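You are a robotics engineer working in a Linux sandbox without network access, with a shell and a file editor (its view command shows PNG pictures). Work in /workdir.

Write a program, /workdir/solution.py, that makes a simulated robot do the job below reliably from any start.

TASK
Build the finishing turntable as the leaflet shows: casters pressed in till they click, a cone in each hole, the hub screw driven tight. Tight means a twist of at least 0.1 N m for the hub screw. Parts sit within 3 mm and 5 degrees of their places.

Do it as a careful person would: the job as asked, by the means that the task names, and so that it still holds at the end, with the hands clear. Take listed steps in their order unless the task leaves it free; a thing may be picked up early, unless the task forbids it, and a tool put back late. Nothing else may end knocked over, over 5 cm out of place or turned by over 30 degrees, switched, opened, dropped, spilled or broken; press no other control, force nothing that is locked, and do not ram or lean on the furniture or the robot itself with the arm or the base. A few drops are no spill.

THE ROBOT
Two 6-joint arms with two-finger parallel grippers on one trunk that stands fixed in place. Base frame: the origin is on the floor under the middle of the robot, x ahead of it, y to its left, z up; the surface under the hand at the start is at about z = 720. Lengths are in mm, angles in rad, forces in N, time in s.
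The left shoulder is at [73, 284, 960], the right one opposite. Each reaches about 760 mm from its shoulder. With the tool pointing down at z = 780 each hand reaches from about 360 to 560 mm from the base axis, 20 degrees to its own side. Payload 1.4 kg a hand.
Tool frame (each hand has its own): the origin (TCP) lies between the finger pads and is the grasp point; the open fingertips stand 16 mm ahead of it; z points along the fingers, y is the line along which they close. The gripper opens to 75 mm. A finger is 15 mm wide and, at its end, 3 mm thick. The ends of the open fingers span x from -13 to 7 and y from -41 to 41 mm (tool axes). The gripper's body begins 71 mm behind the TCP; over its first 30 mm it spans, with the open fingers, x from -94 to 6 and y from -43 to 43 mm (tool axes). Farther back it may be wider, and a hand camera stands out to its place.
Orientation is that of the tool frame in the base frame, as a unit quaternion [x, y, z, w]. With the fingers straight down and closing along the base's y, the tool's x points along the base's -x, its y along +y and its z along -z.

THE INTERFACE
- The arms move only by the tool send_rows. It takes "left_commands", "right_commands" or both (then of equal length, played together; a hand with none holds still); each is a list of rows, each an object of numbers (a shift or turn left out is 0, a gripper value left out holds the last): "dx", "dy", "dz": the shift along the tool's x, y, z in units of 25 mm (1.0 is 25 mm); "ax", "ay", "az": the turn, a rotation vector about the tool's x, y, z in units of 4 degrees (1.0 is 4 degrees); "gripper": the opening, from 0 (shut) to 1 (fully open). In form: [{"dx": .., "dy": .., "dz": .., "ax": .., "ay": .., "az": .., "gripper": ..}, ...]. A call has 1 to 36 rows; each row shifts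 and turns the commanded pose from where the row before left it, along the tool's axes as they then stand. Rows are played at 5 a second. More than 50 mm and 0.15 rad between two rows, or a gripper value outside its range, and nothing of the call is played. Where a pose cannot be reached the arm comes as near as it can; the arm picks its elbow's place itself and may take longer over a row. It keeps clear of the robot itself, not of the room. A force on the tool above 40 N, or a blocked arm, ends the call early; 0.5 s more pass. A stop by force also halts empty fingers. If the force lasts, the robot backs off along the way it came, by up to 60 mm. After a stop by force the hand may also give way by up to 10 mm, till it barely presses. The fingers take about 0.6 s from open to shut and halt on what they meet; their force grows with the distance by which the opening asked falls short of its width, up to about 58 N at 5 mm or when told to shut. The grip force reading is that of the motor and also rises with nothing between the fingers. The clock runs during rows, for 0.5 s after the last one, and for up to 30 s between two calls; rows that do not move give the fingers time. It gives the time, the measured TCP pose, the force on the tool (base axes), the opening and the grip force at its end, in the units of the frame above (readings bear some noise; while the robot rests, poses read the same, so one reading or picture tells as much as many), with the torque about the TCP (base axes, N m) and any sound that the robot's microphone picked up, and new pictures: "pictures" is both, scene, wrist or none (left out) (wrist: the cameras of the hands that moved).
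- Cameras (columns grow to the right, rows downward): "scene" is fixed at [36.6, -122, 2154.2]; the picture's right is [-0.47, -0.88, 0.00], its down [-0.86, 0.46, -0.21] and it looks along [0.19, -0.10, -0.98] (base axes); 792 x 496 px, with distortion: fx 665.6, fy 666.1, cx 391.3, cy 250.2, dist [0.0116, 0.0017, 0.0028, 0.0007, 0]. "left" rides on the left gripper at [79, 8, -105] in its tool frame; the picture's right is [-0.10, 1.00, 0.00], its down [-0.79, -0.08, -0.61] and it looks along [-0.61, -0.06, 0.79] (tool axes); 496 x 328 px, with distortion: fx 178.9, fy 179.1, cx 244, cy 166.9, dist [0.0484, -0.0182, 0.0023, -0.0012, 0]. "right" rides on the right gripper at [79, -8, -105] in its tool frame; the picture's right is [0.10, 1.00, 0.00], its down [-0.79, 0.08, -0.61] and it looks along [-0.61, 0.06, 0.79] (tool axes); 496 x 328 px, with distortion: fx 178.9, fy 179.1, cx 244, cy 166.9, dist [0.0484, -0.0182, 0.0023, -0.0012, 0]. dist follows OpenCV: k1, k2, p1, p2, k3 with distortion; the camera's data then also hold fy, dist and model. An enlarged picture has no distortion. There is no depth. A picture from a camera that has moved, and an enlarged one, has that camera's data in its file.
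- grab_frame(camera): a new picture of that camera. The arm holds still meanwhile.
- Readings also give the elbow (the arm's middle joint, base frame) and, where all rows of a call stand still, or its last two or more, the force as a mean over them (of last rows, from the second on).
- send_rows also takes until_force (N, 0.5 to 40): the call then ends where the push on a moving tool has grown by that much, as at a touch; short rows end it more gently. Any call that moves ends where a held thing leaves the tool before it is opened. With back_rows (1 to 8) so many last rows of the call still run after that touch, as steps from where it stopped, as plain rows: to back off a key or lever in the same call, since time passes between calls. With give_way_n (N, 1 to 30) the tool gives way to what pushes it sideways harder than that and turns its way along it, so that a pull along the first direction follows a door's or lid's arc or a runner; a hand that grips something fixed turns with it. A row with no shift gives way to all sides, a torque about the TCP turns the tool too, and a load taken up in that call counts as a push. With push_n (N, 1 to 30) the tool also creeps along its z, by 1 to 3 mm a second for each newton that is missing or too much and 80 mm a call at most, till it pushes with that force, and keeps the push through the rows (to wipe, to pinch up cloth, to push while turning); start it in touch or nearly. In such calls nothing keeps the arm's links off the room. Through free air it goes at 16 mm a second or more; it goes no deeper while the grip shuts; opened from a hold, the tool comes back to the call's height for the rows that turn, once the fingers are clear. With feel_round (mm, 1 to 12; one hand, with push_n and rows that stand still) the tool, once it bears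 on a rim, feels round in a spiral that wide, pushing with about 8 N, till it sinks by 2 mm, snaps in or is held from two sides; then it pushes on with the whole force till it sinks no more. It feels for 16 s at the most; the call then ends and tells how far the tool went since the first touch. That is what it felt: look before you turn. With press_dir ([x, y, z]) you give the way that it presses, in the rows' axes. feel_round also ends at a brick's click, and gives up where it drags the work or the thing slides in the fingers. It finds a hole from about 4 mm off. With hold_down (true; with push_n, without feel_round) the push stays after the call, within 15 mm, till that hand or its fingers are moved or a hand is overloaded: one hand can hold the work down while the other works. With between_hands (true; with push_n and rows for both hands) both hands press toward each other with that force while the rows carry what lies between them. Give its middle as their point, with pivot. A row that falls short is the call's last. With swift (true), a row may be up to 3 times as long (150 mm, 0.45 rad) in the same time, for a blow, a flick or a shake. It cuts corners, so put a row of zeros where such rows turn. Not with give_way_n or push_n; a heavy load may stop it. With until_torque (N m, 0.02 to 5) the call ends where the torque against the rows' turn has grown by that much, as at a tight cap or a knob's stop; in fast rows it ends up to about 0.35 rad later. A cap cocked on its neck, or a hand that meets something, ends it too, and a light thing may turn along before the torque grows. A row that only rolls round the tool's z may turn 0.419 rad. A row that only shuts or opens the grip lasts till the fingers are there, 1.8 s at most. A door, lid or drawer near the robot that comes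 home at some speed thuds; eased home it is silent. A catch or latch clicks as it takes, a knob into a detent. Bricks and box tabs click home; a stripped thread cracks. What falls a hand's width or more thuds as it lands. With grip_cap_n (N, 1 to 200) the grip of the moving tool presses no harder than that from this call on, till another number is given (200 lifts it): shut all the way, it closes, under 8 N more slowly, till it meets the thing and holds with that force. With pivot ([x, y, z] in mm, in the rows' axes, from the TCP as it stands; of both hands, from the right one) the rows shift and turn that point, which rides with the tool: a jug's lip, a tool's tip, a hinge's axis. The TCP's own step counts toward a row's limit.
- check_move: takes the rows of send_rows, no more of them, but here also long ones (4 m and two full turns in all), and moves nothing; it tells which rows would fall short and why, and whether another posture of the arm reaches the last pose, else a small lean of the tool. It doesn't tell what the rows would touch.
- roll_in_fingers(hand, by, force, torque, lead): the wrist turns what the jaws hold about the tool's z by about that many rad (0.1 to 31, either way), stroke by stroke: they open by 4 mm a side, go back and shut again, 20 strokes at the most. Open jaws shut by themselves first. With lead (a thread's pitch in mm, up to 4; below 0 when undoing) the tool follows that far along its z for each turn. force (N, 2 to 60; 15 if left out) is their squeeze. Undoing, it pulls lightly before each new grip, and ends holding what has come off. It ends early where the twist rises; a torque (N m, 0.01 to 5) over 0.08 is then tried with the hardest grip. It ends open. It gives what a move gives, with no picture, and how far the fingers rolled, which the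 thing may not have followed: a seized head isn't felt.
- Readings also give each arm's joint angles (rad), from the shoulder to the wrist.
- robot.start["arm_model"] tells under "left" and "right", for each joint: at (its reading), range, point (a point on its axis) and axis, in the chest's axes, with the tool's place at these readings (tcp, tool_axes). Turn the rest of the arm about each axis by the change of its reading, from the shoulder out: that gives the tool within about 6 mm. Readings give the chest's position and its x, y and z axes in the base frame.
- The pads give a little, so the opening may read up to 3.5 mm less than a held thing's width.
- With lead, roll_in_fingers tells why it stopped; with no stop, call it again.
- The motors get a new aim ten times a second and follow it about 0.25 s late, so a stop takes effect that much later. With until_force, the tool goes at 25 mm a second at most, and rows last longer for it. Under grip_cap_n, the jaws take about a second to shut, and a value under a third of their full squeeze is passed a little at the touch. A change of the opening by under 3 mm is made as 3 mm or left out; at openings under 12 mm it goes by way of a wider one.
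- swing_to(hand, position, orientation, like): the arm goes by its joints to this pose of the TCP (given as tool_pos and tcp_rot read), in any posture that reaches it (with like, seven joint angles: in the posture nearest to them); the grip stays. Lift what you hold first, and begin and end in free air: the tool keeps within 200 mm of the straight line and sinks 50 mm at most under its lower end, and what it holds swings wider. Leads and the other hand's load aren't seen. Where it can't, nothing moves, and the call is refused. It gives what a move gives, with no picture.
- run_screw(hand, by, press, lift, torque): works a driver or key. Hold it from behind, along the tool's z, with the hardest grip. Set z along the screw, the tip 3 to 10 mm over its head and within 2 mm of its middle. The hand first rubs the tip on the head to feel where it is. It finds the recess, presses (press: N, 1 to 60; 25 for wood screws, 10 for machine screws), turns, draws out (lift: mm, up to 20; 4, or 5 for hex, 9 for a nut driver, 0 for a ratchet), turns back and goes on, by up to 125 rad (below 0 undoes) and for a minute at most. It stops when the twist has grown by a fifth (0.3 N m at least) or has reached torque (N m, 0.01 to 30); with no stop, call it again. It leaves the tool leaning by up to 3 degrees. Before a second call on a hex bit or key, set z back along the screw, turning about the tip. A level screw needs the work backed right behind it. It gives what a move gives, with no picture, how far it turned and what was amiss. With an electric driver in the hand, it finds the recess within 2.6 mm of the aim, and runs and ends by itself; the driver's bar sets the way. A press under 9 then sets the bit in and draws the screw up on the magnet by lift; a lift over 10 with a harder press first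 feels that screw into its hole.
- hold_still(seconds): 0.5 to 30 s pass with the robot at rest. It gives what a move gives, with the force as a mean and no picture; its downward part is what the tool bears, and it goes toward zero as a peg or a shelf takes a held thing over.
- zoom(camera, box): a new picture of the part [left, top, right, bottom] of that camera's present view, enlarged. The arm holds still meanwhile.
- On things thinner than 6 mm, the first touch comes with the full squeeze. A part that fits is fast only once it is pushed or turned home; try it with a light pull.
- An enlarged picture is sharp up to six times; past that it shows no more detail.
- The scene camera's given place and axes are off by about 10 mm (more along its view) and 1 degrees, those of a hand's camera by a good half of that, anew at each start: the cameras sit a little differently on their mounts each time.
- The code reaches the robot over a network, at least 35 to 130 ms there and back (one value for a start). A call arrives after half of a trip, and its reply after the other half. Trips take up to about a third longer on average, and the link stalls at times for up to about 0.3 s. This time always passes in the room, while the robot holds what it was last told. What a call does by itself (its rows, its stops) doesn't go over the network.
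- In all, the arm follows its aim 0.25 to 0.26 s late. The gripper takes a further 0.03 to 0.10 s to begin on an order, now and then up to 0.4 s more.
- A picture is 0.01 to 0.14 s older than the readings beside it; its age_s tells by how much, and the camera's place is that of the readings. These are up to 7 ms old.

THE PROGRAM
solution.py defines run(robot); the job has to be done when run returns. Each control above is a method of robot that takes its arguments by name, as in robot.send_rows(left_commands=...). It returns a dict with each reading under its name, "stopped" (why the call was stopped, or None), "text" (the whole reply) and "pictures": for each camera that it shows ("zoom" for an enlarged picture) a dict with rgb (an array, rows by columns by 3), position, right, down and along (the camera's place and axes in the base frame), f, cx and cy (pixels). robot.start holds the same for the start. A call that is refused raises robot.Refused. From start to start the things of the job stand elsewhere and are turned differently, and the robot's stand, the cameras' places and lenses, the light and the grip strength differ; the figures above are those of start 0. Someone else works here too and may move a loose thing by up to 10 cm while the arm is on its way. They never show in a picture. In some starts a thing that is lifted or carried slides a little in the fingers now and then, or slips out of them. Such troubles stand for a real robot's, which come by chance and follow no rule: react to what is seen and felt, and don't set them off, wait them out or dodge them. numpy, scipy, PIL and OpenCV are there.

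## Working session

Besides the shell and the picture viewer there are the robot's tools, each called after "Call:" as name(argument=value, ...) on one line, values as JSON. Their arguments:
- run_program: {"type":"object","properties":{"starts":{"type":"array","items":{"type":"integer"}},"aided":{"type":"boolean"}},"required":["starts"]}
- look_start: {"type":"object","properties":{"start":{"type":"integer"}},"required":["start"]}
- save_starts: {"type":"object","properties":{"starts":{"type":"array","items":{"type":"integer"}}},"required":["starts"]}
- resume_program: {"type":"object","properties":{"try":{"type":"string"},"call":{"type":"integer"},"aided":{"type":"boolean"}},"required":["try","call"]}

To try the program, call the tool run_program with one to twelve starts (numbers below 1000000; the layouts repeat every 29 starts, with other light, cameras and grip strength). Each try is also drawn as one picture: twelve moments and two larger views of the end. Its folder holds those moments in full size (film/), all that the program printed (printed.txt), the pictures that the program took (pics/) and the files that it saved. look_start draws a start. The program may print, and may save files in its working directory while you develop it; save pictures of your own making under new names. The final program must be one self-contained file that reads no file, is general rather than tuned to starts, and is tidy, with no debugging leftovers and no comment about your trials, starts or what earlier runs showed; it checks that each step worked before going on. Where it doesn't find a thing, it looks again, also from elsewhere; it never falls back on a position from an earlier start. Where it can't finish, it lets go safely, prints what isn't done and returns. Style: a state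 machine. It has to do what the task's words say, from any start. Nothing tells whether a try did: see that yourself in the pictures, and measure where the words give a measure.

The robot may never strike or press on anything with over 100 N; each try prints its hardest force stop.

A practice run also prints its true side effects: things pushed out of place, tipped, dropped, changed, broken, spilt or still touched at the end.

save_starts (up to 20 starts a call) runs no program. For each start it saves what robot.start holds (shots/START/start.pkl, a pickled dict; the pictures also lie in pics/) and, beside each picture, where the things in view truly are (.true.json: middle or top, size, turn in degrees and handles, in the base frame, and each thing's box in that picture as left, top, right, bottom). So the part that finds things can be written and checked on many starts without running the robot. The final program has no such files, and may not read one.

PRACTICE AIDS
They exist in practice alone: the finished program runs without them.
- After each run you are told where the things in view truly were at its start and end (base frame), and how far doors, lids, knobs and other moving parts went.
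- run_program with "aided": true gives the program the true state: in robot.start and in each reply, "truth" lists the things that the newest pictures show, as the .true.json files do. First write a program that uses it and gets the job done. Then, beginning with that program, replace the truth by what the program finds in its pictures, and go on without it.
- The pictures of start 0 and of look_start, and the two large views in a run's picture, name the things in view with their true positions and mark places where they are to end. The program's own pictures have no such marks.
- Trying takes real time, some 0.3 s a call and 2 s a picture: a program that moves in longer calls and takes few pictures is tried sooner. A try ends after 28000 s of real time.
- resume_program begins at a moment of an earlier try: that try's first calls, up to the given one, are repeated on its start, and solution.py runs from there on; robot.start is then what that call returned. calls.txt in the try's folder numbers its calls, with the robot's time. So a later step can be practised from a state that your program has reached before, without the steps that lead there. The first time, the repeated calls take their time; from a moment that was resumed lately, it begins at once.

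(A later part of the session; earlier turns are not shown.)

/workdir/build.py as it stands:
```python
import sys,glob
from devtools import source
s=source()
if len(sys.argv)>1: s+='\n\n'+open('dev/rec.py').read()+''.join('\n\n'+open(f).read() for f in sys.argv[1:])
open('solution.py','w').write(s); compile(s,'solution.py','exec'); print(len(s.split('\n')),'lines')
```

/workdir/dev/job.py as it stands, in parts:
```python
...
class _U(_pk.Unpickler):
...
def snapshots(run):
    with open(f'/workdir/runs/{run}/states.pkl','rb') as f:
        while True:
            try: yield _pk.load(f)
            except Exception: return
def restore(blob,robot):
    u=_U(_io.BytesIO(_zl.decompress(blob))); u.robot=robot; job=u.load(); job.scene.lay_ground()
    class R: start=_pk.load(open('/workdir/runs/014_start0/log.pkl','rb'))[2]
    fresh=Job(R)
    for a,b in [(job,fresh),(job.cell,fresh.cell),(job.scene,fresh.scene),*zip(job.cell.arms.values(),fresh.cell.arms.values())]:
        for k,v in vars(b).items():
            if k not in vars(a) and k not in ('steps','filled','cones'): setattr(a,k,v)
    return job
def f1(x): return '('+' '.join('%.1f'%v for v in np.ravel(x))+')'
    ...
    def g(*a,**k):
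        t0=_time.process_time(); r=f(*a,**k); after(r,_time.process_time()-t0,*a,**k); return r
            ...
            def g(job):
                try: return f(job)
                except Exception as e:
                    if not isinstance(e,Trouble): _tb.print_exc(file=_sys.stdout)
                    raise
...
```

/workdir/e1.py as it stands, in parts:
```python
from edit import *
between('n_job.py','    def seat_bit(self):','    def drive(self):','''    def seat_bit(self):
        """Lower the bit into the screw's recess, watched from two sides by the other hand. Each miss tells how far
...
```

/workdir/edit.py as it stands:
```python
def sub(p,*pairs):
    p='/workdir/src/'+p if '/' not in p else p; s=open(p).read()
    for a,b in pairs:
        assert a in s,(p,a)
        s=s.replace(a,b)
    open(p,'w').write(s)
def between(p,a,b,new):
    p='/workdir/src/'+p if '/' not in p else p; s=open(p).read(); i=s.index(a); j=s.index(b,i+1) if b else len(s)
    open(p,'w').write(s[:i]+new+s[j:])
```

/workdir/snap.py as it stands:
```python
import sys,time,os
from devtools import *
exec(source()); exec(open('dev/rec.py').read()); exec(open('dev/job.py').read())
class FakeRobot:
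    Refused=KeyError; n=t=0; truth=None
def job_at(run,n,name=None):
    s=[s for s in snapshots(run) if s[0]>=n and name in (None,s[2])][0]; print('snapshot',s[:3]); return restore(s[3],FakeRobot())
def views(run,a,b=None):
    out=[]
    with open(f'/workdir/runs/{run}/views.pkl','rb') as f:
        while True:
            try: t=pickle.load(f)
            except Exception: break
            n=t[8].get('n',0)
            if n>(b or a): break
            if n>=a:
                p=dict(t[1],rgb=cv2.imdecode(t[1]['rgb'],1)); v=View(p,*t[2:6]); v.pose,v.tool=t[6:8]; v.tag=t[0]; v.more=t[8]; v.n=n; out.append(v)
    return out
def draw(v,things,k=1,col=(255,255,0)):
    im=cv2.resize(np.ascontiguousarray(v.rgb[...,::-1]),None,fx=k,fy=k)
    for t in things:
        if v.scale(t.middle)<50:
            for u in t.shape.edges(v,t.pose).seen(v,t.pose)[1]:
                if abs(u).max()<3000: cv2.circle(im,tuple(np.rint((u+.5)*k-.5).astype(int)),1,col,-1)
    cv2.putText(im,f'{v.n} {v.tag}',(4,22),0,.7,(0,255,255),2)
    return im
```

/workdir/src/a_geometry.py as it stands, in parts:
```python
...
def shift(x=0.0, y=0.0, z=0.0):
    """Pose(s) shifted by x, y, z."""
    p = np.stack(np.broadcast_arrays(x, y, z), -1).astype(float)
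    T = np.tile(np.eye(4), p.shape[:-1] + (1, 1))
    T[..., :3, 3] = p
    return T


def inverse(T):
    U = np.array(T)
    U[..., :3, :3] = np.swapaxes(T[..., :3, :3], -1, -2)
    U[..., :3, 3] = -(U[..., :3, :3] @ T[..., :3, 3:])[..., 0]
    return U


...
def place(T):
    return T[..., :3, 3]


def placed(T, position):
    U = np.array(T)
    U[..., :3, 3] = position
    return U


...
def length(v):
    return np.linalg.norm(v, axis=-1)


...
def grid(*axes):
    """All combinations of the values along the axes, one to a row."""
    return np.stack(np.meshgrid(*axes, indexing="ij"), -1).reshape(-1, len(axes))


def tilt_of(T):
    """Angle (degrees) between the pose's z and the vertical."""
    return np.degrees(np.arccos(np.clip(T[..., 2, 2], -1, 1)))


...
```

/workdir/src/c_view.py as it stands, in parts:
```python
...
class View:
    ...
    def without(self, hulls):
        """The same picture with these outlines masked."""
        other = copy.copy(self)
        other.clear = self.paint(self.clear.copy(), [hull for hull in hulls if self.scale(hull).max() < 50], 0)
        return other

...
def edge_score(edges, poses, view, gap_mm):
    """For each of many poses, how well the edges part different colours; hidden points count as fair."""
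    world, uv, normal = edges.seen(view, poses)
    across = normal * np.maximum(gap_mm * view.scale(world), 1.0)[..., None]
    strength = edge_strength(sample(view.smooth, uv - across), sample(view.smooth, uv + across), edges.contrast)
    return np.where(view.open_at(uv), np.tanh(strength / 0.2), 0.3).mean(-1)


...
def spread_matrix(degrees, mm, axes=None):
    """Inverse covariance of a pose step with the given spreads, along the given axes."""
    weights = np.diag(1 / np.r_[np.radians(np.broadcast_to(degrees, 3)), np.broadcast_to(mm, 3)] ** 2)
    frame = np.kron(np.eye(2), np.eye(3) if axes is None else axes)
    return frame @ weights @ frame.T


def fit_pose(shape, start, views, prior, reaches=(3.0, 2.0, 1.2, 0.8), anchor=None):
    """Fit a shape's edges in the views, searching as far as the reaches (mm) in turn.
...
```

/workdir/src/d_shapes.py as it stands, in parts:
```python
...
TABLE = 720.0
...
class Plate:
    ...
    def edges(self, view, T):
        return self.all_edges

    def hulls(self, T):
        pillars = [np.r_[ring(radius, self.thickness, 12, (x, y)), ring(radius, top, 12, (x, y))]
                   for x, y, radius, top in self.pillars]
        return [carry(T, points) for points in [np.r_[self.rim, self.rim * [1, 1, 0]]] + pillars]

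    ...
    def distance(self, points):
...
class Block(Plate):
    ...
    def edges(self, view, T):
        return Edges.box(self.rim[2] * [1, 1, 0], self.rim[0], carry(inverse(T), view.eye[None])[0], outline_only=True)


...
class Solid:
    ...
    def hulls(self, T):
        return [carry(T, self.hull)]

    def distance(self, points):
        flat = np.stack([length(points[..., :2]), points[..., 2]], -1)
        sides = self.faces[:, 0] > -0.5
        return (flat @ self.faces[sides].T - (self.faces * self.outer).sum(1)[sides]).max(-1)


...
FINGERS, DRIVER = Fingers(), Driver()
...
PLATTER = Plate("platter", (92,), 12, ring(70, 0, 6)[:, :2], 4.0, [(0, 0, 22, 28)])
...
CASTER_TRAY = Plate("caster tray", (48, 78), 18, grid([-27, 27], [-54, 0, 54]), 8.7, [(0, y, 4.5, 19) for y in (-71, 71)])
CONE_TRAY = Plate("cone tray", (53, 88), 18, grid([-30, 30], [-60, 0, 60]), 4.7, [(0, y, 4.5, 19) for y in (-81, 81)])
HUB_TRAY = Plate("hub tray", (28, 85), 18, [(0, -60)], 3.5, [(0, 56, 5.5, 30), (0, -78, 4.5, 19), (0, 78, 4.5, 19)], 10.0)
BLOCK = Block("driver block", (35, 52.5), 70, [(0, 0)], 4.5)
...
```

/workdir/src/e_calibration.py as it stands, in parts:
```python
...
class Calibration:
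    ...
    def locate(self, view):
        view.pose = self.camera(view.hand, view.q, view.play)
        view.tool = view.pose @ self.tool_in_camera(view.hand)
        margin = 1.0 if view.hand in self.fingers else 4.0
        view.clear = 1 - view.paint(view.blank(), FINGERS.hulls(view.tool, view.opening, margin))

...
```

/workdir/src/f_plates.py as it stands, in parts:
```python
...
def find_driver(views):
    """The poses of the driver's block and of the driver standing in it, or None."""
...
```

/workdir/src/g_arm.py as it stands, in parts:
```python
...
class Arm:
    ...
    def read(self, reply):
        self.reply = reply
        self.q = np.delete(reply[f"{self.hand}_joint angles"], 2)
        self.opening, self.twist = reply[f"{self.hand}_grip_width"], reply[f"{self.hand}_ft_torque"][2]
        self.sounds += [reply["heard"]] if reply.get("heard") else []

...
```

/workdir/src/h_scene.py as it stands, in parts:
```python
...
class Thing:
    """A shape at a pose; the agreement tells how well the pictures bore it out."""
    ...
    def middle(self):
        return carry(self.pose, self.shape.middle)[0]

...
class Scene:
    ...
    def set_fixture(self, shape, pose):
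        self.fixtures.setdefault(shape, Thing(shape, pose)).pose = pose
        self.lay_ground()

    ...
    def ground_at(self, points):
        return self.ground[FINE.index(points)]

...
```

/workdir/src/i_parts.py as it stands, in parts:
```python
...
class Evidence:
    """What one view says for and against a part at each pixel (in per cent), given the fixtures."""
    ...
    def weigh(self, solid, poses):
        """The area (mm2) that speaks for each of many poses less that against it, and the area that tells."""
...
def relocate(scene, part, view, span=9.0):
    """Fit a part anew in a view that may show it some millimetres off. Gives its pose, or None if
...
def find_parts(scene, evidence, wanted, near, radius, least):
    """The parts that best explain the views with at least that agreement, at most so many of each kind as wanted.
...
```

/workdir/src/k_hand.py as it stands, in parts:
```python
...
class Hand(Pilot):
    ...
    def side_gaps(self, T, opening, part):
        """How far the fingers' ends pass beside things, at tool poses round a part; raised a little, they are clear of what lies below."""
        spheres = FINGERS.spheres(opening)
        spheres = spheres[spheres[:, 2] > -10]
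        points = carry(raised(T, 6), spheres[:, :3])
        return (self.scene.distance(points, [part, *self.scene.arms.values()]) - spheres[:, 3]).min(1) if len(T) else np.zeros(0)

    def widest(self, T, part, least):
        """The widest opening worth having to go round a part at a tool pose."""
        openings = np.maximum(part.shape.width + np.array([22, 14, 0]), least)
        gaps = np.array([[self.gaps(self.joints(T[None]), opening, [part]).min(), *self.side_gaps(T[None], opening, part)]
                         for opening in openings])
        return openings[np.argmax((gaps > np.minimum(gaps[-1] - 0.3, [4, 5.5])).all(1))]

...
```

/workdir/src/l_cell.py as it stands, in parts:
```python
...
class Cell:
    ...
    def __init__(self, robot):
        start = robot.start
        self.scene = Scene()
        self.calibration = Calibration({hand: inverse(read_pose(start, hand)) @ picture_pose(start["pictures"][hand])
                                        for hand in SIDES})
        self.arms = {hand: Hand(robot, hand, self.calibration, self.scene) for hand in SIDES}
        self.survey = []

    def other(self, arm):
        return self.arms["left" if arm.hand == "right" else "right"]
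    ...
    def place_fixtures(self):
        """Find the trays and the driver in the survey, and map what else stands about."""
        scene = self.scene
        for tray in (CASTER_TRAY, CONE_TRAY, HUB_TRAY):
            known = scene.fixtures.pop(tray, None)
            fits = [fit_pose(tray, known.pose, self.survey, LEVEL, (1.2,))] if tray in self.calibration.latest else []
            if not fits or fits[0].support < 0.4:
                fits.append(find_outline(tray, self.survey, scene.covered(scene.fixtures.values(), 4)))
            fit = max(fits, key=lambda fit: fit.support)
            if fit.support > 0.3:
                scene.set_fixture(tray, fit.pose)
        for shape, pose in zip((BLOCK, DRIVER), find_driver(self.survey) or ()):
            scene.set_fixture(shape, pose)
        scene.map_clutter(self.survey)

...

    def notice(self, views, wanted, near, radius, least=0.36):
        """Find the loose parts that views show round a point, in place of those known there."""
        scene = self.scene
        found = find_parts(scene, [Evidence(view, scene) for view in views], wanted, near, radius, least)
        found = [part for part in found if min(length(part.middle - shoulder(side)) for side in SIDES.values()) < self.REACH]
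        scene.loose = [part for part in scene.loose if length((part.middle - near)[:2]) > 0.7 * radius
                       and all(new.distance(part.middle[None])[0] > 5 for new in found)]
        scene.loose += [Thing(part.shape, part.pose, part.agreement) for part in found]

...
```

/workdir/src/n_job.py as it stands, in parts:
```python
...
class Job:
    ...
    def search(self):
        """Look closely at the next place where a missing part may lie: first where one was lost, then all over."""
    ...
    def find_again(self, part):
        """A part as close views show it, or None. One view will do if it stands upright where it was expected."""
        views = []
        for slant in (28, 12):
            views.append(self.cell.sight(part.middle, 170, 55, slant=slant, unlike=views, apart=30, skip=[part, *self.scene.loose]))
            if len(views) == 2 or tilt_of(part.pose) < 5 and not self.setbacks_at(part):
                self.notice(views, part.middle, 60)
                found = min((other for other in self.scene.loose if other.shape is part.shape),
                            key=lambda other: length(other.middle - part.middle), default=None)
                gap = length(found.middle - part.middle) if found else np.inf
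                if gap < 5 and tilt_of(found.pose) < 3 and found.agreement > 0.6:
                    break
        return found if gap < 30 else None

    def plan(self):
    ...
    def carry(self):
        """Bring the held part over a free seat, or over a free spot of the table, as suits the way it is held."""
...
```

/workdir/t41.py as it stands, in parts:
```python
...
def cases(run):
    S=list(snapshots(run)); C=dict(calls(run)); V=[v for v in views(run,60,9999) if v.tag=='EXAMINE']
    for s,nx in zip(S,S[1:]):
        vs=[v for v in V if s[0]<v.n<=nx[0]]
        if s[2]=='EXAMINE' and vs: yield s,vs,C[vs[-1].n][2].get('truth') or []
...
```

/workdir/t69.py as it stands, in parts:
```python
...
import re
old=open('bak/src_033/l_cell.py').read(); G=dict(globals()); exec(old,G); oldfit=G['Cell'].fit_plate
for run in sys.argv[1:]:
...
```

```bash
cd /workdir && cat > t90.py <<'EOF'
exec(open('snap.py').read())
import re
for run in sys.argv[1].split(','):
    txt=open(f'runs/{run}/out.txt').read()
    for s in snapshots(run):
        if s[2]!='PLAN' or (len(sys.argv)>2 and s[0]<int(sys.argv[2])): continue
        job=restore(s[3],FakeRobot()); t0=time.time()
        try: job.plan()
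        except Exception as e: print(run[-2:],s[0],'ERR',e); continue
        m=job.move; old=re.search(r'#%d \d+s cpu\d+ PLAN.*\n((?:    plan.*\n)+)'%s[0],txt).group(1).strip().split('\n')[-1].strip()
        sg=m.arm.side_gaps(m.taking[None],m.opening,job.part)[0]; w=m.arm.widest(m.taking,job.part,m.opening)
        oc=float(re.search(r'cost ([\d.]+)',old).group(1))
        if abs(oc-m.cost)>0.3 or sg<4: print(run[-2:],s[0],job.part.shape.name,'t%.0f'%tilt_of(job.part.pose),'|',old[8:],'|| %.0fs %s %.1f %s %.0f/%.0f open %.0f>%.0f side %.1f'%(time.time()-t0,m.arm.hand,m.cost,'seat' if m.seat else 'TABLE',180-tilt_of(m.taking),180-tilt_of(m.setting),m.opening,w,sg))
EOF
(timeout 300 python t90.py 036_start71,036_start67 > o1.txt 2>&1 &); timeout 300 python t90.py 036_start70,036_start79,036_start66 > o2.txt 2>&1; sleep 5; cat o1.txt o2.txt | cut -c1-170
```

```text
71 922 screw t81 | left cost 61.2 TABLE(480 358 723) t81 slant 1/1 open 24.8 || 1s left 61.5 TABLE 1/1 open 25>25 side 3.9
67 768 cone t0 | right cost 10.6 seat(487 -47 759) t0 slant 30/30 open 35.0 || 0s right 10.9 seat 30/30 open 35>35 side 3.7
67 791 cone t0 | right cost 8.6 seat(487 -47 759) t0 slant 30/30 open 35.0 || 1s right 9.0 seat 30/30 open 35>35 side 3.6
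```

```bash
cd /workdir && cat src/i_parts.py; grep -n "def fit_pose" -A48 src/c_view.py; grep -n "^LEVEL" src/*.py; cat t42.py
```

```text
# ---------------------------------------------------------------- finding the small parts

class Evidence:
    """What one view says for and against a part at each pixel (in per cent), given the fixtures."""

    ODD = DARK + 1

    def __init__(self, view, scene):
        self.view = view
        plates = [thing for thing in scene.fixtures.values() if isinstance(thing.shape, Plate)]
        maps = view.colours([thing.hulls()[:1] for thing in plates])
        self.add_washed_out(maps)
        self.floor = np.full(view.rgb.shape[:2], TABLE, np.int16)
        for z in np.r_[np.arange(TABLE + 3, 800, 3), np.arange(800, min(view.eye[2] - 20, scene.ground.max()), 10)]:
            self.floor[FINE.seen_from(view, scene.ground, z) >= z] = z
        plain = np.maximum(maps[..., BARE], maps[..., WOOD] * (1 - maps[..., STEEL]) * (1 - maps[..., YELLOW]))
        self.votes = np.dstack([200 * maps[..., :self.ODD] - 100, 30 - 40 * plain]).astype(np.int8)
        self.free = view.clear.copy()
        self.free[:2], self.free[-2:], self.free[:, :2], self.free[:, -2:] = 0, 0, 0, 0
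        for thing in scene.fixtures.values():
            self.explain(thing.hulls()[1:] if thing in plates else thing.hulls(), 2.0)
        for thing in scene.fitted:
            self.explain(thing.hulls())
        self.explain_greys(scene)

    def add_washed_out(self, maps):
        """Count as yellow what is pale or glaring in one patch with enough of it, and what is pale close beside it."""
        for washed, close in ((PALE, cv2.blur(maps[..., YELLOW], (int(self.view.focal / 15),) * 2)), (GLARE, 0)):
            patches = cv2.connectedComponents(np.uint8(maps[..., [YELLOW, washed]].max(2) > 0.5))[1]
            share = np.bincount(patches.ravel(), maps[..., YELLOW].ravel()) / np.maximum(np.bincount(patches.ravel()), 1)
            beside = np.maximum(close, share[patches] * (patches > 0)) > 0.12
            maps[..., YELLOW] = np.maximum(maps[..., YELLOW], maps[..., washed] * beside)

    def explain_greys(self, scene):
        """Grey that is too broad for a part, or lies deep in a crowded patch, is the leaflet, the wall or the floor."""
        points = self.view.at_height(np.dstack(np.indices(self.free.shape)[::-1]), TABLE)
        scale, grey = self.view.scale(points), self.votes[..., [STEEL, BLACK]].max(2) > -20
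        core = cv2.distanceTransform(np.uint8(grey), cv2.DIST_L2, 5) > 24 * scale
        broad = cv2.distanceTransform(np.uint8(~core), cv2.DIST_L2, 5) < 25 * scale
        self.free[grey & (broad | (scene.crowding[COARSE.index(points)] > 12))] = 0

    def explain(self, hulls, margin=1.0):
        """Pixels within these outlines no longer speak for or against another part."""
        for hull in hulls:
            scale = self.view.scale(hull.mean(0))
            if scale < 50:
                self.free[cv2.dilate(self.view.paint(self.view.blank(), [hull]), disc(margin * scale)) > 0] = 0

    def sees(self, point, slack=0.0):
        uv = self.view.project(point)
        return bool(self.view.scale(point) < 50 and (uv > -slack).all() and (uv < self.view.size + slack).all())

    def worth(self, point):
        """How well this view shows a point."""
        row, column = self.view.index(self.view.project(point))
        shown = self.sees(point, -15 * self.view.scale(point)) and self.view.clear[row, column] and self.floor[row, column] < point[2] + 5
        return self.view.scale(point) * unit(self.view.eye - point)[2] * (1.0 if shown else 0.3)

    def weigh(self, solid, poses):
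        """The area (mm2) that speaks for each of many poses less that against it, and the area that tells."""
        view = self.view
        eyes = carry(inverse(poses), view.eye[None])[:, 0]
        back = unit(eyes - solid.middle)
        facing = back @ solid.normals.T
        local = carry(inverse(view.pose) @ poses, solid.points)
        uv = local[..., :2] * (view.focal / np.maximum(local[..., 2:], 1)) + view.centre
        row, column = view.index(uv)
        height = poses[:, 2, :3] @ solid.points.T + poses[:, 2, 3:]
        weight = np.maximum(facing, 0) * solid.areas_seen(eyes) * self.free[row, column] * (height > self.floor[row, column] - 2)
        votes = self.votes[row, column, solid.colours] / 100
        if solid.metal:
            mirrored = 2 * facing * (poses[:, 2, :3] @ solid.normals.T) - (poses[:, 2, :3] * back).sum(1)[:, None]
            dim, odd = (mirrored < 0.2) & (solid.colours != DARK), self.votes[row, column, self.ODD] / 100
            votes = np.where(dim, np.maximum(odd, 0.5 * votes) / 0.4, np.maximum(votes, 2 * odd - 0.9))
            weight = weight * np.where(dim, 0.4, 1)
        return (weight * votes).sum(-1), weight.sum(-1)

    def seeds(self, colour):
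        """Points on the ground under unexplained patches of a colour."""
        patches = ((self.votes[..., colour] > -20) & (self.free > 0)).astype(np.uint8)
        count, labels, stats, _ = cv2.connectedComponentsWithStats(cv2.morphologyEx(patches, cv2.MORPH_CLOSE, disc(1)))
        for label in (label for label in range(1, count) if stats[label, cv2.CC_STAT_AREA] >= 6):
            points = self.view.at_height(np.argwhere(labels == label)[:, ::-1], self.floor[labels == label][:, None] + 12)
            area = len(points) / self.view.scale(points.mean(0)) ** 2
            if 20 < area < 3500:
                cells = np.unique(np.rint((points - points.mean(0))[:, :2] / 30), axis=0, return_inverse=True)[1].ravel()
                for cell in np.nonzero(np.bincount(cells) > len(points) * min(150 / area, 0.3))[0]:
                    yield points[cells == cell].mean(0)

    def halo(self, thing):
        """The share of a part's surroundings that has the part's colour too."""
        scale = self.view.scale(thing.middle)
        inside = self.view.paint(self.view.blank(), thing.hulls())
        around = (cv2.dilate(inside, disc(6 * scale)) > cv2.dilate(inside, disc(2.5 * scale))) & (self.free > 0)
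        return (self.votes[..., thing.shape.colour][around] > 0).sum(), around.sum()


class Guess(Thing):
    """A part's likeliest pose near a point. Its gain is the area that speaks for it, edges included,
    and its agreement that area's share of the whole."""

    RESTING, PROPPED = spread_matrix((0.3, 0.3, 15), (3, 3, 1)), spread_matrix(12, 3)

    def __init__(self, solid, seed, eye, scene, evidence):
        evidence = sorted((e for e in evidence if e.sees(seed, 10)), key=lambda e: -e.worth(seed))
        self.shape, self.scene, self.evidence, self.gain, self.agreement = solid, scene, evidence[:4], 0.0, 0.0
        level = np.ptp(scene.ground_at(seed + np.r_[ring(solid.extent / 2, 0, 12), ring(0.8 * solid.extent, 0, 20)])) < 2
        tilts = sorted({*solid.rests, *solid.odd_rests, *(() if level else range(20, 180, 28))})
        turns = np.concatenate([grid([0] if tilt % 180 == 0 else range(0, 360, 30), [tilt]) for tilt in tilts])
        holes = scene.holes()
        starts = [np.array([*hole, 0, 0]) for hole in holes[length(holes - seed[:2]) < 25]]
        starts += [self.centred(seed, eye, 0, 0, [[0, 0, solid.height]])]
        spots = np.array([self.centred(seed, eye, *turned, solid.bulk) for turned in turns] + starts)
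        gains = self.rate(scene.dropped(solid, spots))[0]
        if gains.max() > -0.03 * solid.areas.sum():
            order = [k for k in np.argsort(-gains) if (gains[spots[:, 3] == spots[k, 3]] > gains[k]).sum() < 3]
            chosen = {*order[:6], *np.nonzero(spots[:, 3] % 180 == 0)[0]}
            _, fit, self.edge_gain = max((self.polish(spots[k], level) for k in chosen), key=lambda trial: trial[0])
            self.pose = fit.pose
            self.review()

    def centred(self, seed, eye, heading, tilt, mark):
        """The spot at which a part so turned has a mark (in its own axes) on the line from the eye to the seed."""
        pose = self.scene.dropped(self.shape, np.array([[*seed[:2], heading, tilt]]))[0]
        mark, middle = carry(pose, np.r_[mark, self.shape.middle])
        return np.r_[(seed + (eye - seed) * (mark - seed)[2] / (eye - seed)[2] + middle - mark)[:2], heading, tilt]

    def rate(self, poses):
        gain, area, total = np.zeros(len(poses)), np.zeros(len(poses)), 1e-9
        for evidence in self.evidence:
            weight = min(evidence.view.scale(place(poses[0])), 3.0)
            more, seen = evidence.weigh(self.shape, poses)
            gain, area, total = gain + weight * more, area + weight * seen, total + weight
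        resting = abs(tilt_of(poses)[:, None] - self.shape.rests).min(1) < 2
        return (gain - np.where(resting, 0, 0.06) * area) / total, area / total

    def polish(self, spot, level):
        """Improve a spot by colour and then by edges; gives the gain, the fit and the edges' part of the gain."""
        moves = np.r_[np.zeros((1, 4)), np.diag([1, 1, 4, 0 if level else 3]), np.diag([-1, -1, -4, 0 if level else -3])]
        for size in (4, 4, 4, 2, 2, 2, 1, 1, 1):
            gains = self.rate(self.scene.dropped(self.shape, spot + size * moves))[0]
            spot = spot + size * moves[gains.argmax()]
        prior = self.RESTING if spot[3] in self.shape.rests + self.shape.odd_rests else self.PROPPED
        fit = fit_pose(self.shape, self.scene.dropped(self.shape, spot[None])[0], [e.view for e in self.evidence[:2]], prior,
                       (2.5, 1.5, 1.0))
        edge_gain = 5 * fit.count * (fit.support - 0.35)
        return self.rate(fit.pose[None])[0][0] + edge_gain, fit, edge_gain

    def review(self):
        (gain,), (area,) = self.rate(self.pose[None])
        alike, around = np.sum([evidence.halo(self) for evidence in self.evidence] + [(0, 1)], 0)
        self.gain = gain + min(self.edge_gain, max(gain, 0)) - area * 1.5 * max(alike / around - 0.1, 0)
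        self.agreement = self.gain / (area + 0.015 * self.shape.areas.sum())


def relocate(scene, part, view, span=9.0):
    """Fit a part anew in a view that may show it some millimetres off. Gives its pose, or None if
    neither colour nor edges bear it out; a part that is mostly hidden keeps its pose."""
    evidence, solid = Evidence(view, scene), part.shape
    across = np.linspace(-span, span, 15)
    offsets = grid(across, across, [0]) @ view.pose[:3, :3].T
    poses = shift(*offsets.T) @ part.pose
    gain, area = evidence.weigh(solid, poses)
    whole = solid.areas.sum() / 4
    merit = gain / whole + edge_score(solid.edges(view, part.pose), poses, view, 1.0) - 0.1 * (length(offsets) / span) ** 2
    fit = fit_pose(solid, poses[merit.argmax()], [view], spread_matrix((1, 1, 8), (3, 3, 1.5)), (1.8, 1.2, 0.8, 0.6), part.pose)
    if np.median(area) < 0.25 * whole:
        return fit.pose if fit.support * fit.in_sight > 0.45 else part.pose
    (gain,), (area,) = evidence.weigh(solid, fit.pose[None])
    borne_out = fit.support > 0.42 or gain > -0.2 * area and fit.support > 0.55 * min(area / whole, 0.6)
    return fit.pose if borne_out or area < 0.3 * whole else None


def find_parts(scene, evidence, wanted, near, radius, least):
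    """The parts that best explain the views with at least that agreement, at most so many of each kind as wanted.
    So small a thing as the screw can't be told from the fringe of a crowded patch."""
    guesses, found, crowding = [], [], scene.crowding
    for colour in {solid.colour for solid in wanted}:
        seeds = []
        for seed, eye in ((seed, e.view.eye) for e in evidence for seed in e.seeds(colour)):
            if length((seed - near)[:2]) < radius and crowding[COARSE.index(seed)] < 20 \
                    and all(length((seed - other)[:2]) > 9 for other, its_eye in seeds if len(evidence) > 2 or (eye == its_eye).all()):
                seeds.append((seed, eye))
                guesses += [Guess(solid, seed, eye, scene, evidence) for solid in wanted if solid.colour == colour]
    guesses = [guess for guess in guesses if guess.agreement > least and crowding[COARSE.index(guess.middle)] < 9
               and not (guess.shape is SCREW and scene.crowded_round(guess.middle, 16))]
    while True:
        guesses = [guess for guess in guesses
                   if guess.agreement > least and wanted[guess.shape] > sum(part.shape is guess.shape for part in found)]
        if not guesses:
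            return found
        best = max(guesses, key=lambda guess: guess.gain * guess.agreement)
        found.append(best)
        for one in best.evidence:
            one.explain(best.hulls())
        guesses = [guess for guess in guesses if best.distance(guess.middle[None])[0] > 3]
        for guess in guesses:
            if length(guess.middle - best.middle) < 80:
                guess.review()
231:def fit_pose(shape, start, views, prior, reaches=(3.0, 2.0, 1.2, 0.8), anchor=None):
232-    """Fit a shape's edges in the views, searching as far as the reaches (mm) in turn.
233-    The prior is an inverse covariance about the anchor pose (or the start)."""
234-    T, anchor = start, start if anchor is None else anchor
235-    for reach_mm in reaches:
236-        rows, gaps, weights, widths, shares = [], [], [], [], []
237-        for view in views:
238-            edges = shape.edges(view, T)
239-            world, uv, normal = edges.seen(view, T)
240-            keep = view.open_at(uv)
241-            shares.append(keep.mean())
242-            if keep.sum() < 5:
243-                continue
244-            world, uv, normal = world[keep], uv[keep], normal[keep]
245-            scale = view.scale(world)
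246-            reach = float(np.clip(reach_mm * np.median(scale), 1.5, 30))
247-            gap, strength = find_edges(view, uv, normal, edges.contrast[keep], reach)
248-            lateral = np.c_[normal, -(normal * (uv - view.centre)).sum(1) / view.focal]
249-            push = lateral @ view.pose[:3, :3].T * scale[:, None]
250-            noise = np.hypot(0.5, 0.15 * scale)
251-            rows.append(np.c_[np.cross(world - place(T), push), push] / noise[:, None])
252-            gaps.append(gap / noise)
253-            weights.append(np.tanh(strength / 0.07) ** 2)
254-            widths.append(np.maximum(0.35 * reach / noise, 1.0))
255-        if not rows:
256-            return Fit(T)
257-        J, gap, weight, width = (np.concatenate(v) for v in (rows, gaps, weights, widths))
258-        step, pull = np.zeros(6), step_between(T, anchor)
259-        for slack in (2.0, 1.4, 1.0, 1.0):
260-            trust = 0.3 * weight / (1 + ((gap - J @ step) / (width * slack)) ** 2) ** 2
261-            information = J.T @ (J * trust[:, None])
262-            step = np.linalg.solve(information + prior, J.T @ (trust * gap) + prior @ pull)
263-        T = nudged(T, step)
264-    support = float(np.mean(weight * np.exp(-0.5 * ((gap - J @ step) / 1.3) ** 2)))
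265-    return Fit(T, information, max(shares), len(gap) / len(rows), support)
src/f_plates.py:67:LEVEL = spread_matrix((0.05, 0.05, 30), (30, 30, 0.1))
exec(open('snap.py').read())
from t41 import cases
# diagnose chosen EXAMINE cases: run:n
ims=[]
for spec in sys.argv[1:]:
    run,n=spec.split(':'); run=run if '_' in run else '030_start'+run
    for s,vs,T in cases(run):
        if s[0]!=int(n) and not any(v.n==int(n) for v in vs): continue
        job=restore(s[3],FakeRobot()); part=job.part; sc=job.scene
        for v in vs: job.cell.calibration.locate(v)
        ev=[Evidence(v,sc) for v in vs]
        print(spec,part.shape.name,f0(part.middle),'t%.0f'%tilt_of(part.pose),[ (t['centre'],t['tilt']) for t in T if NAMES.get(t['name']) is part.shape and length(t['centre'][:2]-part.middle[:2])<60],'crowded',sc.crowded[COARSE.index(part.middle)])
        best=[]
        for e in ev:
            for seed in e.seeds(part.shape.colour):
                if length((seed-part.middle)[:2])<45:
                    g=Guess(part.shape,seed,e.view.eye,sc,ev)
                    if g.gain:
                        per=[tuple(np.round(np.ravel(x.weigh(part.shape,g.pose[None])))) for x in g.evidence]
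                        print('  seed',f0(seed),sc.crowded[COARSE.index(seed)],'->',f0(g.middle),'t%.0f h%.0f gain %.0f edge %.0f a%.2f'%(tilt_of(g.pose),heading_of(g.pose),g.gain,g.edge_gain,g.agreement),[f0(p) for p in per]); best.append(g)
                    else: print('  seed',f0(seed),'none')
        g=sorted(best,key=lambda g:-g.gain)[:1]
        for v,e in zip(vs,ev):
            v.tag=run[9:]; ims.append(cv2.resize(draw(v,g),(392,260)))
            m=np.dstack([(e.votes[...,part.shape.colour].astype(int)+100)*1.27,(e.votes[...,e.ODD].astype(int)+10)*3,(1-e.free)*150]).astype(np.uint8); ims.append(cv2.resize(m,(392,260)))
        while len(ims)%4: ims.append(ims[0]*0)
        break
cv2.imwrite('view/a.png',np.vstack([np.hstack(ims[i:i+4]) for i in range(0,len(ims),4)]))
```

```bash
cd /workdir && cat > t91.py <<'EOF'
exec(open('snap.py').read())
from t41 import cases
ims=[]
for run in sys.argv[1].split(','):
    for s,vs,T in cases(run):
        job=restore(s[3],FakeRobot()); part=job.part; sc=job.scene
        if not vs or part.shape is PLATTER: continue
        for v in vs: job.cell.calibration.locate(v)
        for tray in (CASTER_TRAY,CONE_TRAY,HUB_TRAY):
            t=sc.fixtures.get(tray)
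            if t is None or t.distance(part.middle[None])[0]>35 or part.middle[2]-part.shape.extent>TABLE+3 and tilt_of(part.pose)<10 and sc.ground_at(part.middle)>TABLE+1: continue
            masked=[v.without([h for p in sc.loose for h in p.hulls()]) for v in vs]
            fit=fit_pose(tray,t.pose,masked,spread_matrix((0.05,0.05,1.5),(3,3,0.3)),(5.0,3.0,1.8,1.0))
            f0_=fit_pose(tray,t.pose,masked,spread_matrix(0.001,0.001),(1.0,))
            p=carry(inverse(t.pose),part.middle[None]); d=carry(fit.pose,p)[0]-part.middle
            print(run[-2:],s[0],part.shape.name,'t%.0f'%tilt_of(part.pose),tray.name,len(vs),'d',f1(d),'sup %.2f<-%.2f sight %.2f n %d'%(fit.support,f0_.support,fit.in_sight,fit.count))
EOF
(timeout 200 python t91.py 036_start71,036_start67,036_start73 > o1.txt 2>&1 &); timeout 200 python t91.py 036_start70,036_start79,036_start66 > o2.txt 2>&1; sleep 3; cat o1.txt o2.txt | cut -c1-120 | awk 'NR%2==0 || /t[1-9]/' | head -70
```

```text
71 161 caster t1 caster tray 1 d (1.4 2.6 -0.0) sup 0.55<-0.21 sight 0.32 n 56
71 469 cone t0 caster tray 1 d (2.7 -0.7 0.3) sup 0.70<-0.12 sight 0.43 n 75
71 873 screw t81 hub tray 2 d (2.7 -0.5 0.5) sup 0.49<-0.22 sight 0.43 n 32
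71 898 screw t81 hub tray 2 d (3.7 0.9 -0.2) sup 0.79<-0.13 sight 0.38 n 34
71 918 screw t81 hub tray 2 d (2.8 -0.4 -0.2) sup 0.45<-0.04 sight 0.29 n 26
71 937 screw t81 hub tray 2 d (2.3 0.1 0.0) sup 0.74<-0.31 sight 0.29 n 27
71 956 screw t81 hub tray 2 d (3.0 -0.1 -0.1) sup 0.47<-0.17 sight 0.31 n 27
71 975 screw t81 hub tray 2 d (2.8 -0.6 -0.2) sup 0.52<-0.04 sight 0.32 n 27
67 219 caster t0 caster tray 1 d (0.8 -0.9 0.0) sup 0.69<-0.31 sight 0.16 n 29
67 254 caster t0 cone tray 1 d (1.8 -1.3 0.2) sup 0.78<-0.10 sight 0.35 n 61
67 371 caster t72 caster tray 2 d (0.4 -0.2 0.1) sup 0.49<-0.45 sight 0.26 n 43
67 555 cone t0 caster tray 1 d (1.8 -2.1 0.2) sup 0.77<-0.27 sight 0.35 n 61
67 762 cone t38 cone tray 2 d (1.2 -0.3 -0.1) sup 0.47<-0.43 sight 0.35 n 51
67 785 cone t0 cone tray 2 d (-0.8 0.2 0.1) sup 0.63<-0.56 sight 0.47 n 60
73 178 caster t0 cone tray 1 d (-0.5 -0.4 -0.0) sup 0.76<-0.36 sight 0.12 n 22
73 663 cone t0 cone tray 1 d (0.1 0.4 0.1) sup 0.91<-0.70 sight 0.41 n 73
73 737 cone t115 caster tray 2 d (-0.5 -0.5 0.2) sup 0.50<-0.37 sight 0.32 n 43
73 925 screw t81 hub tray 2 d (2.3 0.2 0.1) sup 0.51<-0.42 sight 0.47 n 31
70 586 cone t0 caster tray 2 d (2.5 -0.4 0.5) sup 0.50<-0.10 sight 0.30 n 48
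70 650 cone t115 caster tray 2 d (2.4 -0.4 0.2) sup 0.83<-0.13 sight 0.23 n 37
70 664 cone t115 caster tray 2 d (2.5 -0.8 0.2) sup 0.80<-0.10 sight 0.33 n 50
70 678 cone t115 caster tray 2 d (2.7 -1.2 -0.5) sup 0.72<-0.10 sight 0.33 n 49
70 692 cone t115 caster tray 2 d (3.2 -0.6 0.4) sup 0.76<-0.11 sight 0.23 n 38
79 63 caster t0 caster tray 1 d (2.4 0.5 0.1) sup 0.81<-0.26 sight 0.28 n 49
79 478 sleeve t90 hub tray 2 d (1.1 -0.8 0.3) sup 0.69<-0.10 sight 0.32 n 31
66 300 caster t0 caster tray 1 d (0.9 0.8 -0.0) sup 0.94<-0.09 sight 0.16 n 29
66 629 cone t0 cone tray 1 d (2.0 0.1 0.0) sup 0.96<-0.32 sight 0.31 n 54
66 807 washer t0 hub tray 1 d (5.3 -0.7 -0.0) sup 0.87<-0.20 sight 0.33 n 32
66 875 screw t81 hub tray 2 d (2.0 -0.3 0.4) sup 0.53<-0.16 sight 0.54 n 51
66 903 screw t82 hub tray 2 d (3.2 -1.4 -0.1) sup 0.55<-0.07 sight 0.43 n 39
```

```bash
cd /workdir && cat > e.py <<'EOF'
from edit import *
sub('l_cell.py',
("""        self.survey = []

    def other""","""        self.survey, self.trays = [], {}

    def other"""),
("""                scene.set_fixture(tray, fit.pose)
        for shape, pose in zip((BLOCK, DRIVER), find_driver(self.survey)""","""                scene.set_fixture(tray, fit.pose)
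                self.trays[tray] = Thing(tray, fit.pose)
        for shape, pose in zip((BLOCK, DRIVER), find_driver(self.survey)"""),
("""    def notice(self, views, wanted""","""    def adjust_trays(self, views, point):
        \"\"\"Place the trays beside a point as close views show them, which is some millimetres from where the survey did.\"\"\"
        for tray in (tray for tray in self.trays.values() if tray.distance(point[None])[0] < 35):
            bare = [view.without([hull for part in self.scene.loose for hull in part.hulls()]) for view in views]
            fit = fit_pose(tray.shape, tray.pose, bare, spread_matrix((0.05, 0.05, 1.5), (3, 3, 0.3)), (5.0, 3.0, 1.8, 1.0))
            if fit.support > 0.44 and fit.count > 20:
                self.scene.set_fixture(tray.shape, placed(fit.pose, [*place(fit.pose)[:2], TABLE]))

    def notice(self, views, wanted"""))
sub('n_job.py',("""                self.notice(views, part.middle, 60)
""","""                self.cell.adjust_trays(views, part.middle)
                self.notice(views, part.middle, 60)
"""))
EOF
python e.py && python build.py dev/job.py; cat t41.py
```

```text
3328 lines
exec(open('snap.py').read())
import re
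from t35 import calls
# re-run every EXAMINE of some runs and compare with the truth
def cases(run):
    S=list(snapshots(run)); C=dict(calls(run)); V=[v for v in views(run,60,9999) if v.tag=='EXAMINE']
    for s,nx in zip(S,S[1:]):
        vs=[v for v in V if s[0]<v.n<=nx[0]]
        if s[2]=='EXAMINE' and vs: yield s,vs,C[vs[-1].n][2].get('truth') or []
if __name__=='__main__':
  ims=[]; tot=bad=0
  for run in sys.argv[1].split(','):
    run=run if '_' in run else '031_start'+run; off=None
    for s,vs,T in cases(run):
        job=restore(s[3],FakeRobot()); part=job.part; sc=job.scene
        if off is None: off=place(sc.fixtures[BASE].pose)[:2]-next(t for n,c in calls(run) for t in c[2].get('truth') or [] if t['name']=='turntable base')['centre'][:2]
        if part.shape is PLATTER or len(sys.argv)>2 and not re.search(sys.argv[2],part.shape.name): continue
        if len(vs)==1 and not os.environ.get('ALL') or part.middle[2]>770: continue
        for v in vs: job.cell.calibration.locate(v)
        T=[t for t in T if NAMES.get(t['name']) is part.shape and length(t['centre'][:2]+off-part.middle[:2])<35]
        found=[g for g in find_parts(sc,[Evidence(v,sc) for v in vs],job.wanted,part.middle,60,0.36) if g.shape is part.shape]
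        g=min(found,key=lambda g:length(g.middle-part.middle),default=None); tot+=1
        if os.environ.get('ALL'): print(run,s[0],len(vs),part.shape.name,g and 't%.0f a%.2f s%.2f'%(tilt_of(g.pose),g.agreement,0),[t['tilt'] for t in T])
        if part.shape is SCREW: print(run,s[0],'screw',g and '%.2f'%g.agreement); continue
        t=min(T,key=lambda t:length(t['centre'][:2]+off-(g or part).middle[:2]),default=None)
        fold=lambda x:min(x,180-x) if part.shape is SLEEVE else x
        ok=(t is None and (g is None or length(g.middle-part.middle)>30)) or (t and g and abs(fold(tilt_of(g.pose))-fold(t['tilt']))<8 and g.agreement>.3)
        if not ok:
            bad+=1; print(run,s[0],part.shape.name,g and 't%.0f a%.2f s%.2f'%(tilt_of(g.pose),g.agreement,0),t and (t['centre'],t['tilt']))
            for v in vs: v.tag=run[9:]; ims.append(cv2.resize(draw(v,found),(392,260)))
  print(tot,bad); ims=ims[:25]
  while len(ims)%5: ims.append(ims[0]*0)
  if ims: cv2.imwrite('view/a.png',np.vstack([np.hstack(ims[i:i+5]) for i in range(0,len(ims),5)]))
```

```bash
cd /workdir && cat > t92.py <<'EOF'
exec(open('snap.py').read())
from t41 import cases
for run in sys.argv[1].split(','):
    for s,vs,T in cases(run):
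        job=restore(s[3],FakeRobot()); part=job.part; sc=job.scene; cell=job.cell
        if part.shape is PLATTER: continue
        cell.trays={t:Thing(t,sc.fixtures[t].pose) for t in (CASTER_TRAY,CONE_TRAY,HUB_TRAY) if t in sc.fixtures}
        if not any(t.distance(part.middle[None])[0]<35 for t in cell.trays.values()): continue
        for v in vs: cell.calibration.locate(v)
        def f():
            found=[g for g in find_parts(sc,[Evidence(v,sc) for v in vs],job.wanted,part.middle,60,0.36) if g.shape is part.shape]
            return min(found,key=lambda g:length(g.middle-part.middle),default=None)
        a=f(); cell.adjust_trays(vs,part.middle); b=f()
        mv=max(length(place(sc.fixtures[t].pose)-place(o.pose)) for t,o in cell.trays.items())
        d=lambda g:'none' if g is None else 't%.0f a%.2f'%(tilt_of(g.pose),g.agreement)
        extra=''
        for v in views(run,vs[-1].n+1,vs[-1].n+7):
            if v.tag=='TAKE' and b is not None:
                cell.calibration.locate(v); r=relocate(sc,b,v); extra+=' None' if r is None else ' %.1f'%length(place(r)-place(b.pose))
        print(run[-2:],s[0],part.shape.name,'mv %.1f'%mv,d(a),'->',d(b),'d %.1f'%length(a.middle-b.middle) if a and b else '',extra,flush=True)
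EOF
(timeout 200 python t92.py 036_start71,036_start67 > o1.txt 2>&1 &); timeout 200 python t92.py 036_start70,036_start66 > o2.txt 2>&1; sleep 3; cat o1.txt o2.txt | cut -c1-120
```

```text
71 161 caster mv 2.9 t0 a1.38 -> t0 a1.38 d 0.0  2.2 2.5
71 469 cone mv 2.8 t0 a0.94 -> t0 a0.94 d 0.0  2.6 1.6
71 873 screw mv 2.8 t81 a1.09 -> t79 a1.13 d 0.3  0.5 1.1
71 898 screw mv 3.9 t81 a1.05 -> t81 a1.04 d 0.0  1.1 1.0
71 918 screw mv 2.6 t81 a0.66 -> t81 a0.59 d 2.9  0.9 1.7
71 937 screw mv 2.3 t81 a0.59 -> t81 a0.53 d 0.0  1.6 1.0
71 956 screw mv 2.9 t81 a0.84 -> t81 a0.83 d 0.4  1.2 0.8
71 975 screw mv 2.7 t81 a0.58 -> t81 a0.64 d 0.1  2.2 1.6
67 64 caster mv 0.5 t0 a1.44 -> t0 a1.44 d 0.0  1.1 0.6
67 219 caster mv 1.0 t0 a1.44 -> t0 a1.44 d 0.0  1.4 1.7
67 254 caster mv 2.3 t0 a1.46 -> t0 a1.46 d 0.0  2.5 2.1
70 557 cone mv 4.3 t0 a1.18 -> t0 a1.18 d 0.1  2.2 1.0
70 586 cone mv 3.1 t0 a0.99 -> t0 a0.99 d 0.0  1.3 1.0
70 650 cone mv 2.4 t115 a1.02 -> t115 a1.04 d 0.0  1.2 None
70 664 cone mv 2.7 t115 a1.04 -> t115 a1.06 d 0.0  1.7 None
70 678 cone mv 3.0 t115 a0.96 -> t115 a0.98 d 0.0  2.2 None
70 692 cone mv 3.3 t115 a0.96 -> t115 a0.97 d 0.2  1.3 1.0
70 767 washer mv 2.9 t0 a1.25 -> t0 a1.25 d 0.0  2.4 2.1
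66 300 caster mv 1.3 t0 a1.32 -> t0 a1.32 d 0.0  2.6 2.1
66 629 cone mv 2.1 t0 a1.18 -> t0 a1.18 d 0.0  2.7 1.0
66 663 cone mv 0.5 t0 a1.10 -> t0 a1.10 d 0.0  1.4 1.7
66 807 washer mv 5.3 t0 a1.26 -> t0 a1.26 d 0.0  1.0 0.6
66 875 screw mv 1.9 t77 a0.95 -> t81 a0.99 d 0.6  1.7 0.0
66 903 screw mv 3.5 t81 a1.19 -> t81 a1.19 d 0.0  2.4 0.7
```

```bash
cd /workdir && cat > t93.py <<'EOF'
exec(open('snap.py').read())
from t41 import cases
run='036_start70'; ims=[]
for s,vs,T in cases(run):
    if s[0] not in (650,664,678): continue
    job=restore(s[3],FakeRobot()); part=job.part; sc=job.scene; cell=job.cell
    cell.trays={t:Thing(t,sc.fixtures[t].pose) for t in (CASTER_TRAY,CONE_TRAY,HUB_TRAY) if t in sc.fixtures}
    for v in vs: cell.calibration.locate(v)
    cell.adjust_trays(vs,part.middle)
    b=min([g for g in find_parts(sc,[Evidence(v,sc) for v in vs],job.wanted,part.middle,60,0.36) if g.shape is part.shape],key=lambda g:length(g.middle-part.middle))
    for v in views(run,vs[-1].n+1,vs[-1].n+7):
        if v.tag!='TAKE': continue
        cell.calibration.locate(v); ev=Evidence(v,sc); solid=b.shape; span=9
        across = np.linspace(-span, span, 15); offsets = grid(across, across, [0]) @ v.pose[:3, :3].T
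        poses = shift(*offsets.T) @ b.pose; gain, area = ev.weigh(solid, poses); whole = solid.areas.sum() / 4
        merit = gain / whole + edge_score(solid.edges(v, b.pose), poses, v, 1.0) - 0.1 * (length(offsets) / span) ** 2
        fit = fit_pose(solid, poses[merit.argmax()], [v], spread_matrix((1, 1, 8), (3, 3, 1.5)), (1.8, 1.2, 0.8, 0.6), b.pose)
        (g,),(a,)=ev.weigh(solid,fit.pose[None]); print(v.n,'med area %.2f gain %.2f area %.2f sup %.2f sight %.2f'%(np.median(area)/whole,g/whole,a/whole,fit.support,fit.in_sight),f1(place(fit.pose)-place(b.pose)))
        ims.append(cv2.resize(draw(v,[Thing(solid,fit.pose),sc.fixtures[CASTER_TRAY]]),(392,260)))
        ims.append(cv2.resize(np.dstack([(ev.votes[...,solid.colour].astype(int)+100)*1.27,(ev.floor-720)*4,(1-ev.free)*150]).astype(np.uint8),(392,260)))
cv2.imwrite('view/a.png',np.vstack([np.hstack(ims[i:i+4]) for i in range(0,len(ims),4)]))
EOF
python t93.py
```

```text
656 med area 0.81 gain 0.38 area 0.81 sup 0.54 sight 1.00 (-0.6 0.0 1.1)
658 med area 0.57 gain -0.02 area 0.65 sup 0.17 sight 1.00 (0.7 0.5 2.1)
670 med area 0.81 gain 0.44 area 0.82 sup 0.54 sight 1.00 (-0.3 -0.1 1.7)
672 med area 0.54 gain 0.02 area 0.50 sup 0.23 sight 1.00 (-3.7 0.1 -1.7)
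684 med area 0.75 gain 0.19 area 0.80 sup 0.47 sight 1.00 (-1.5 0.3 1.6)
686 med area 0.45 gain -0.01 area 0.42 sup 0.19 sight 1.00 (-2.9 0.3 -0.6)
```

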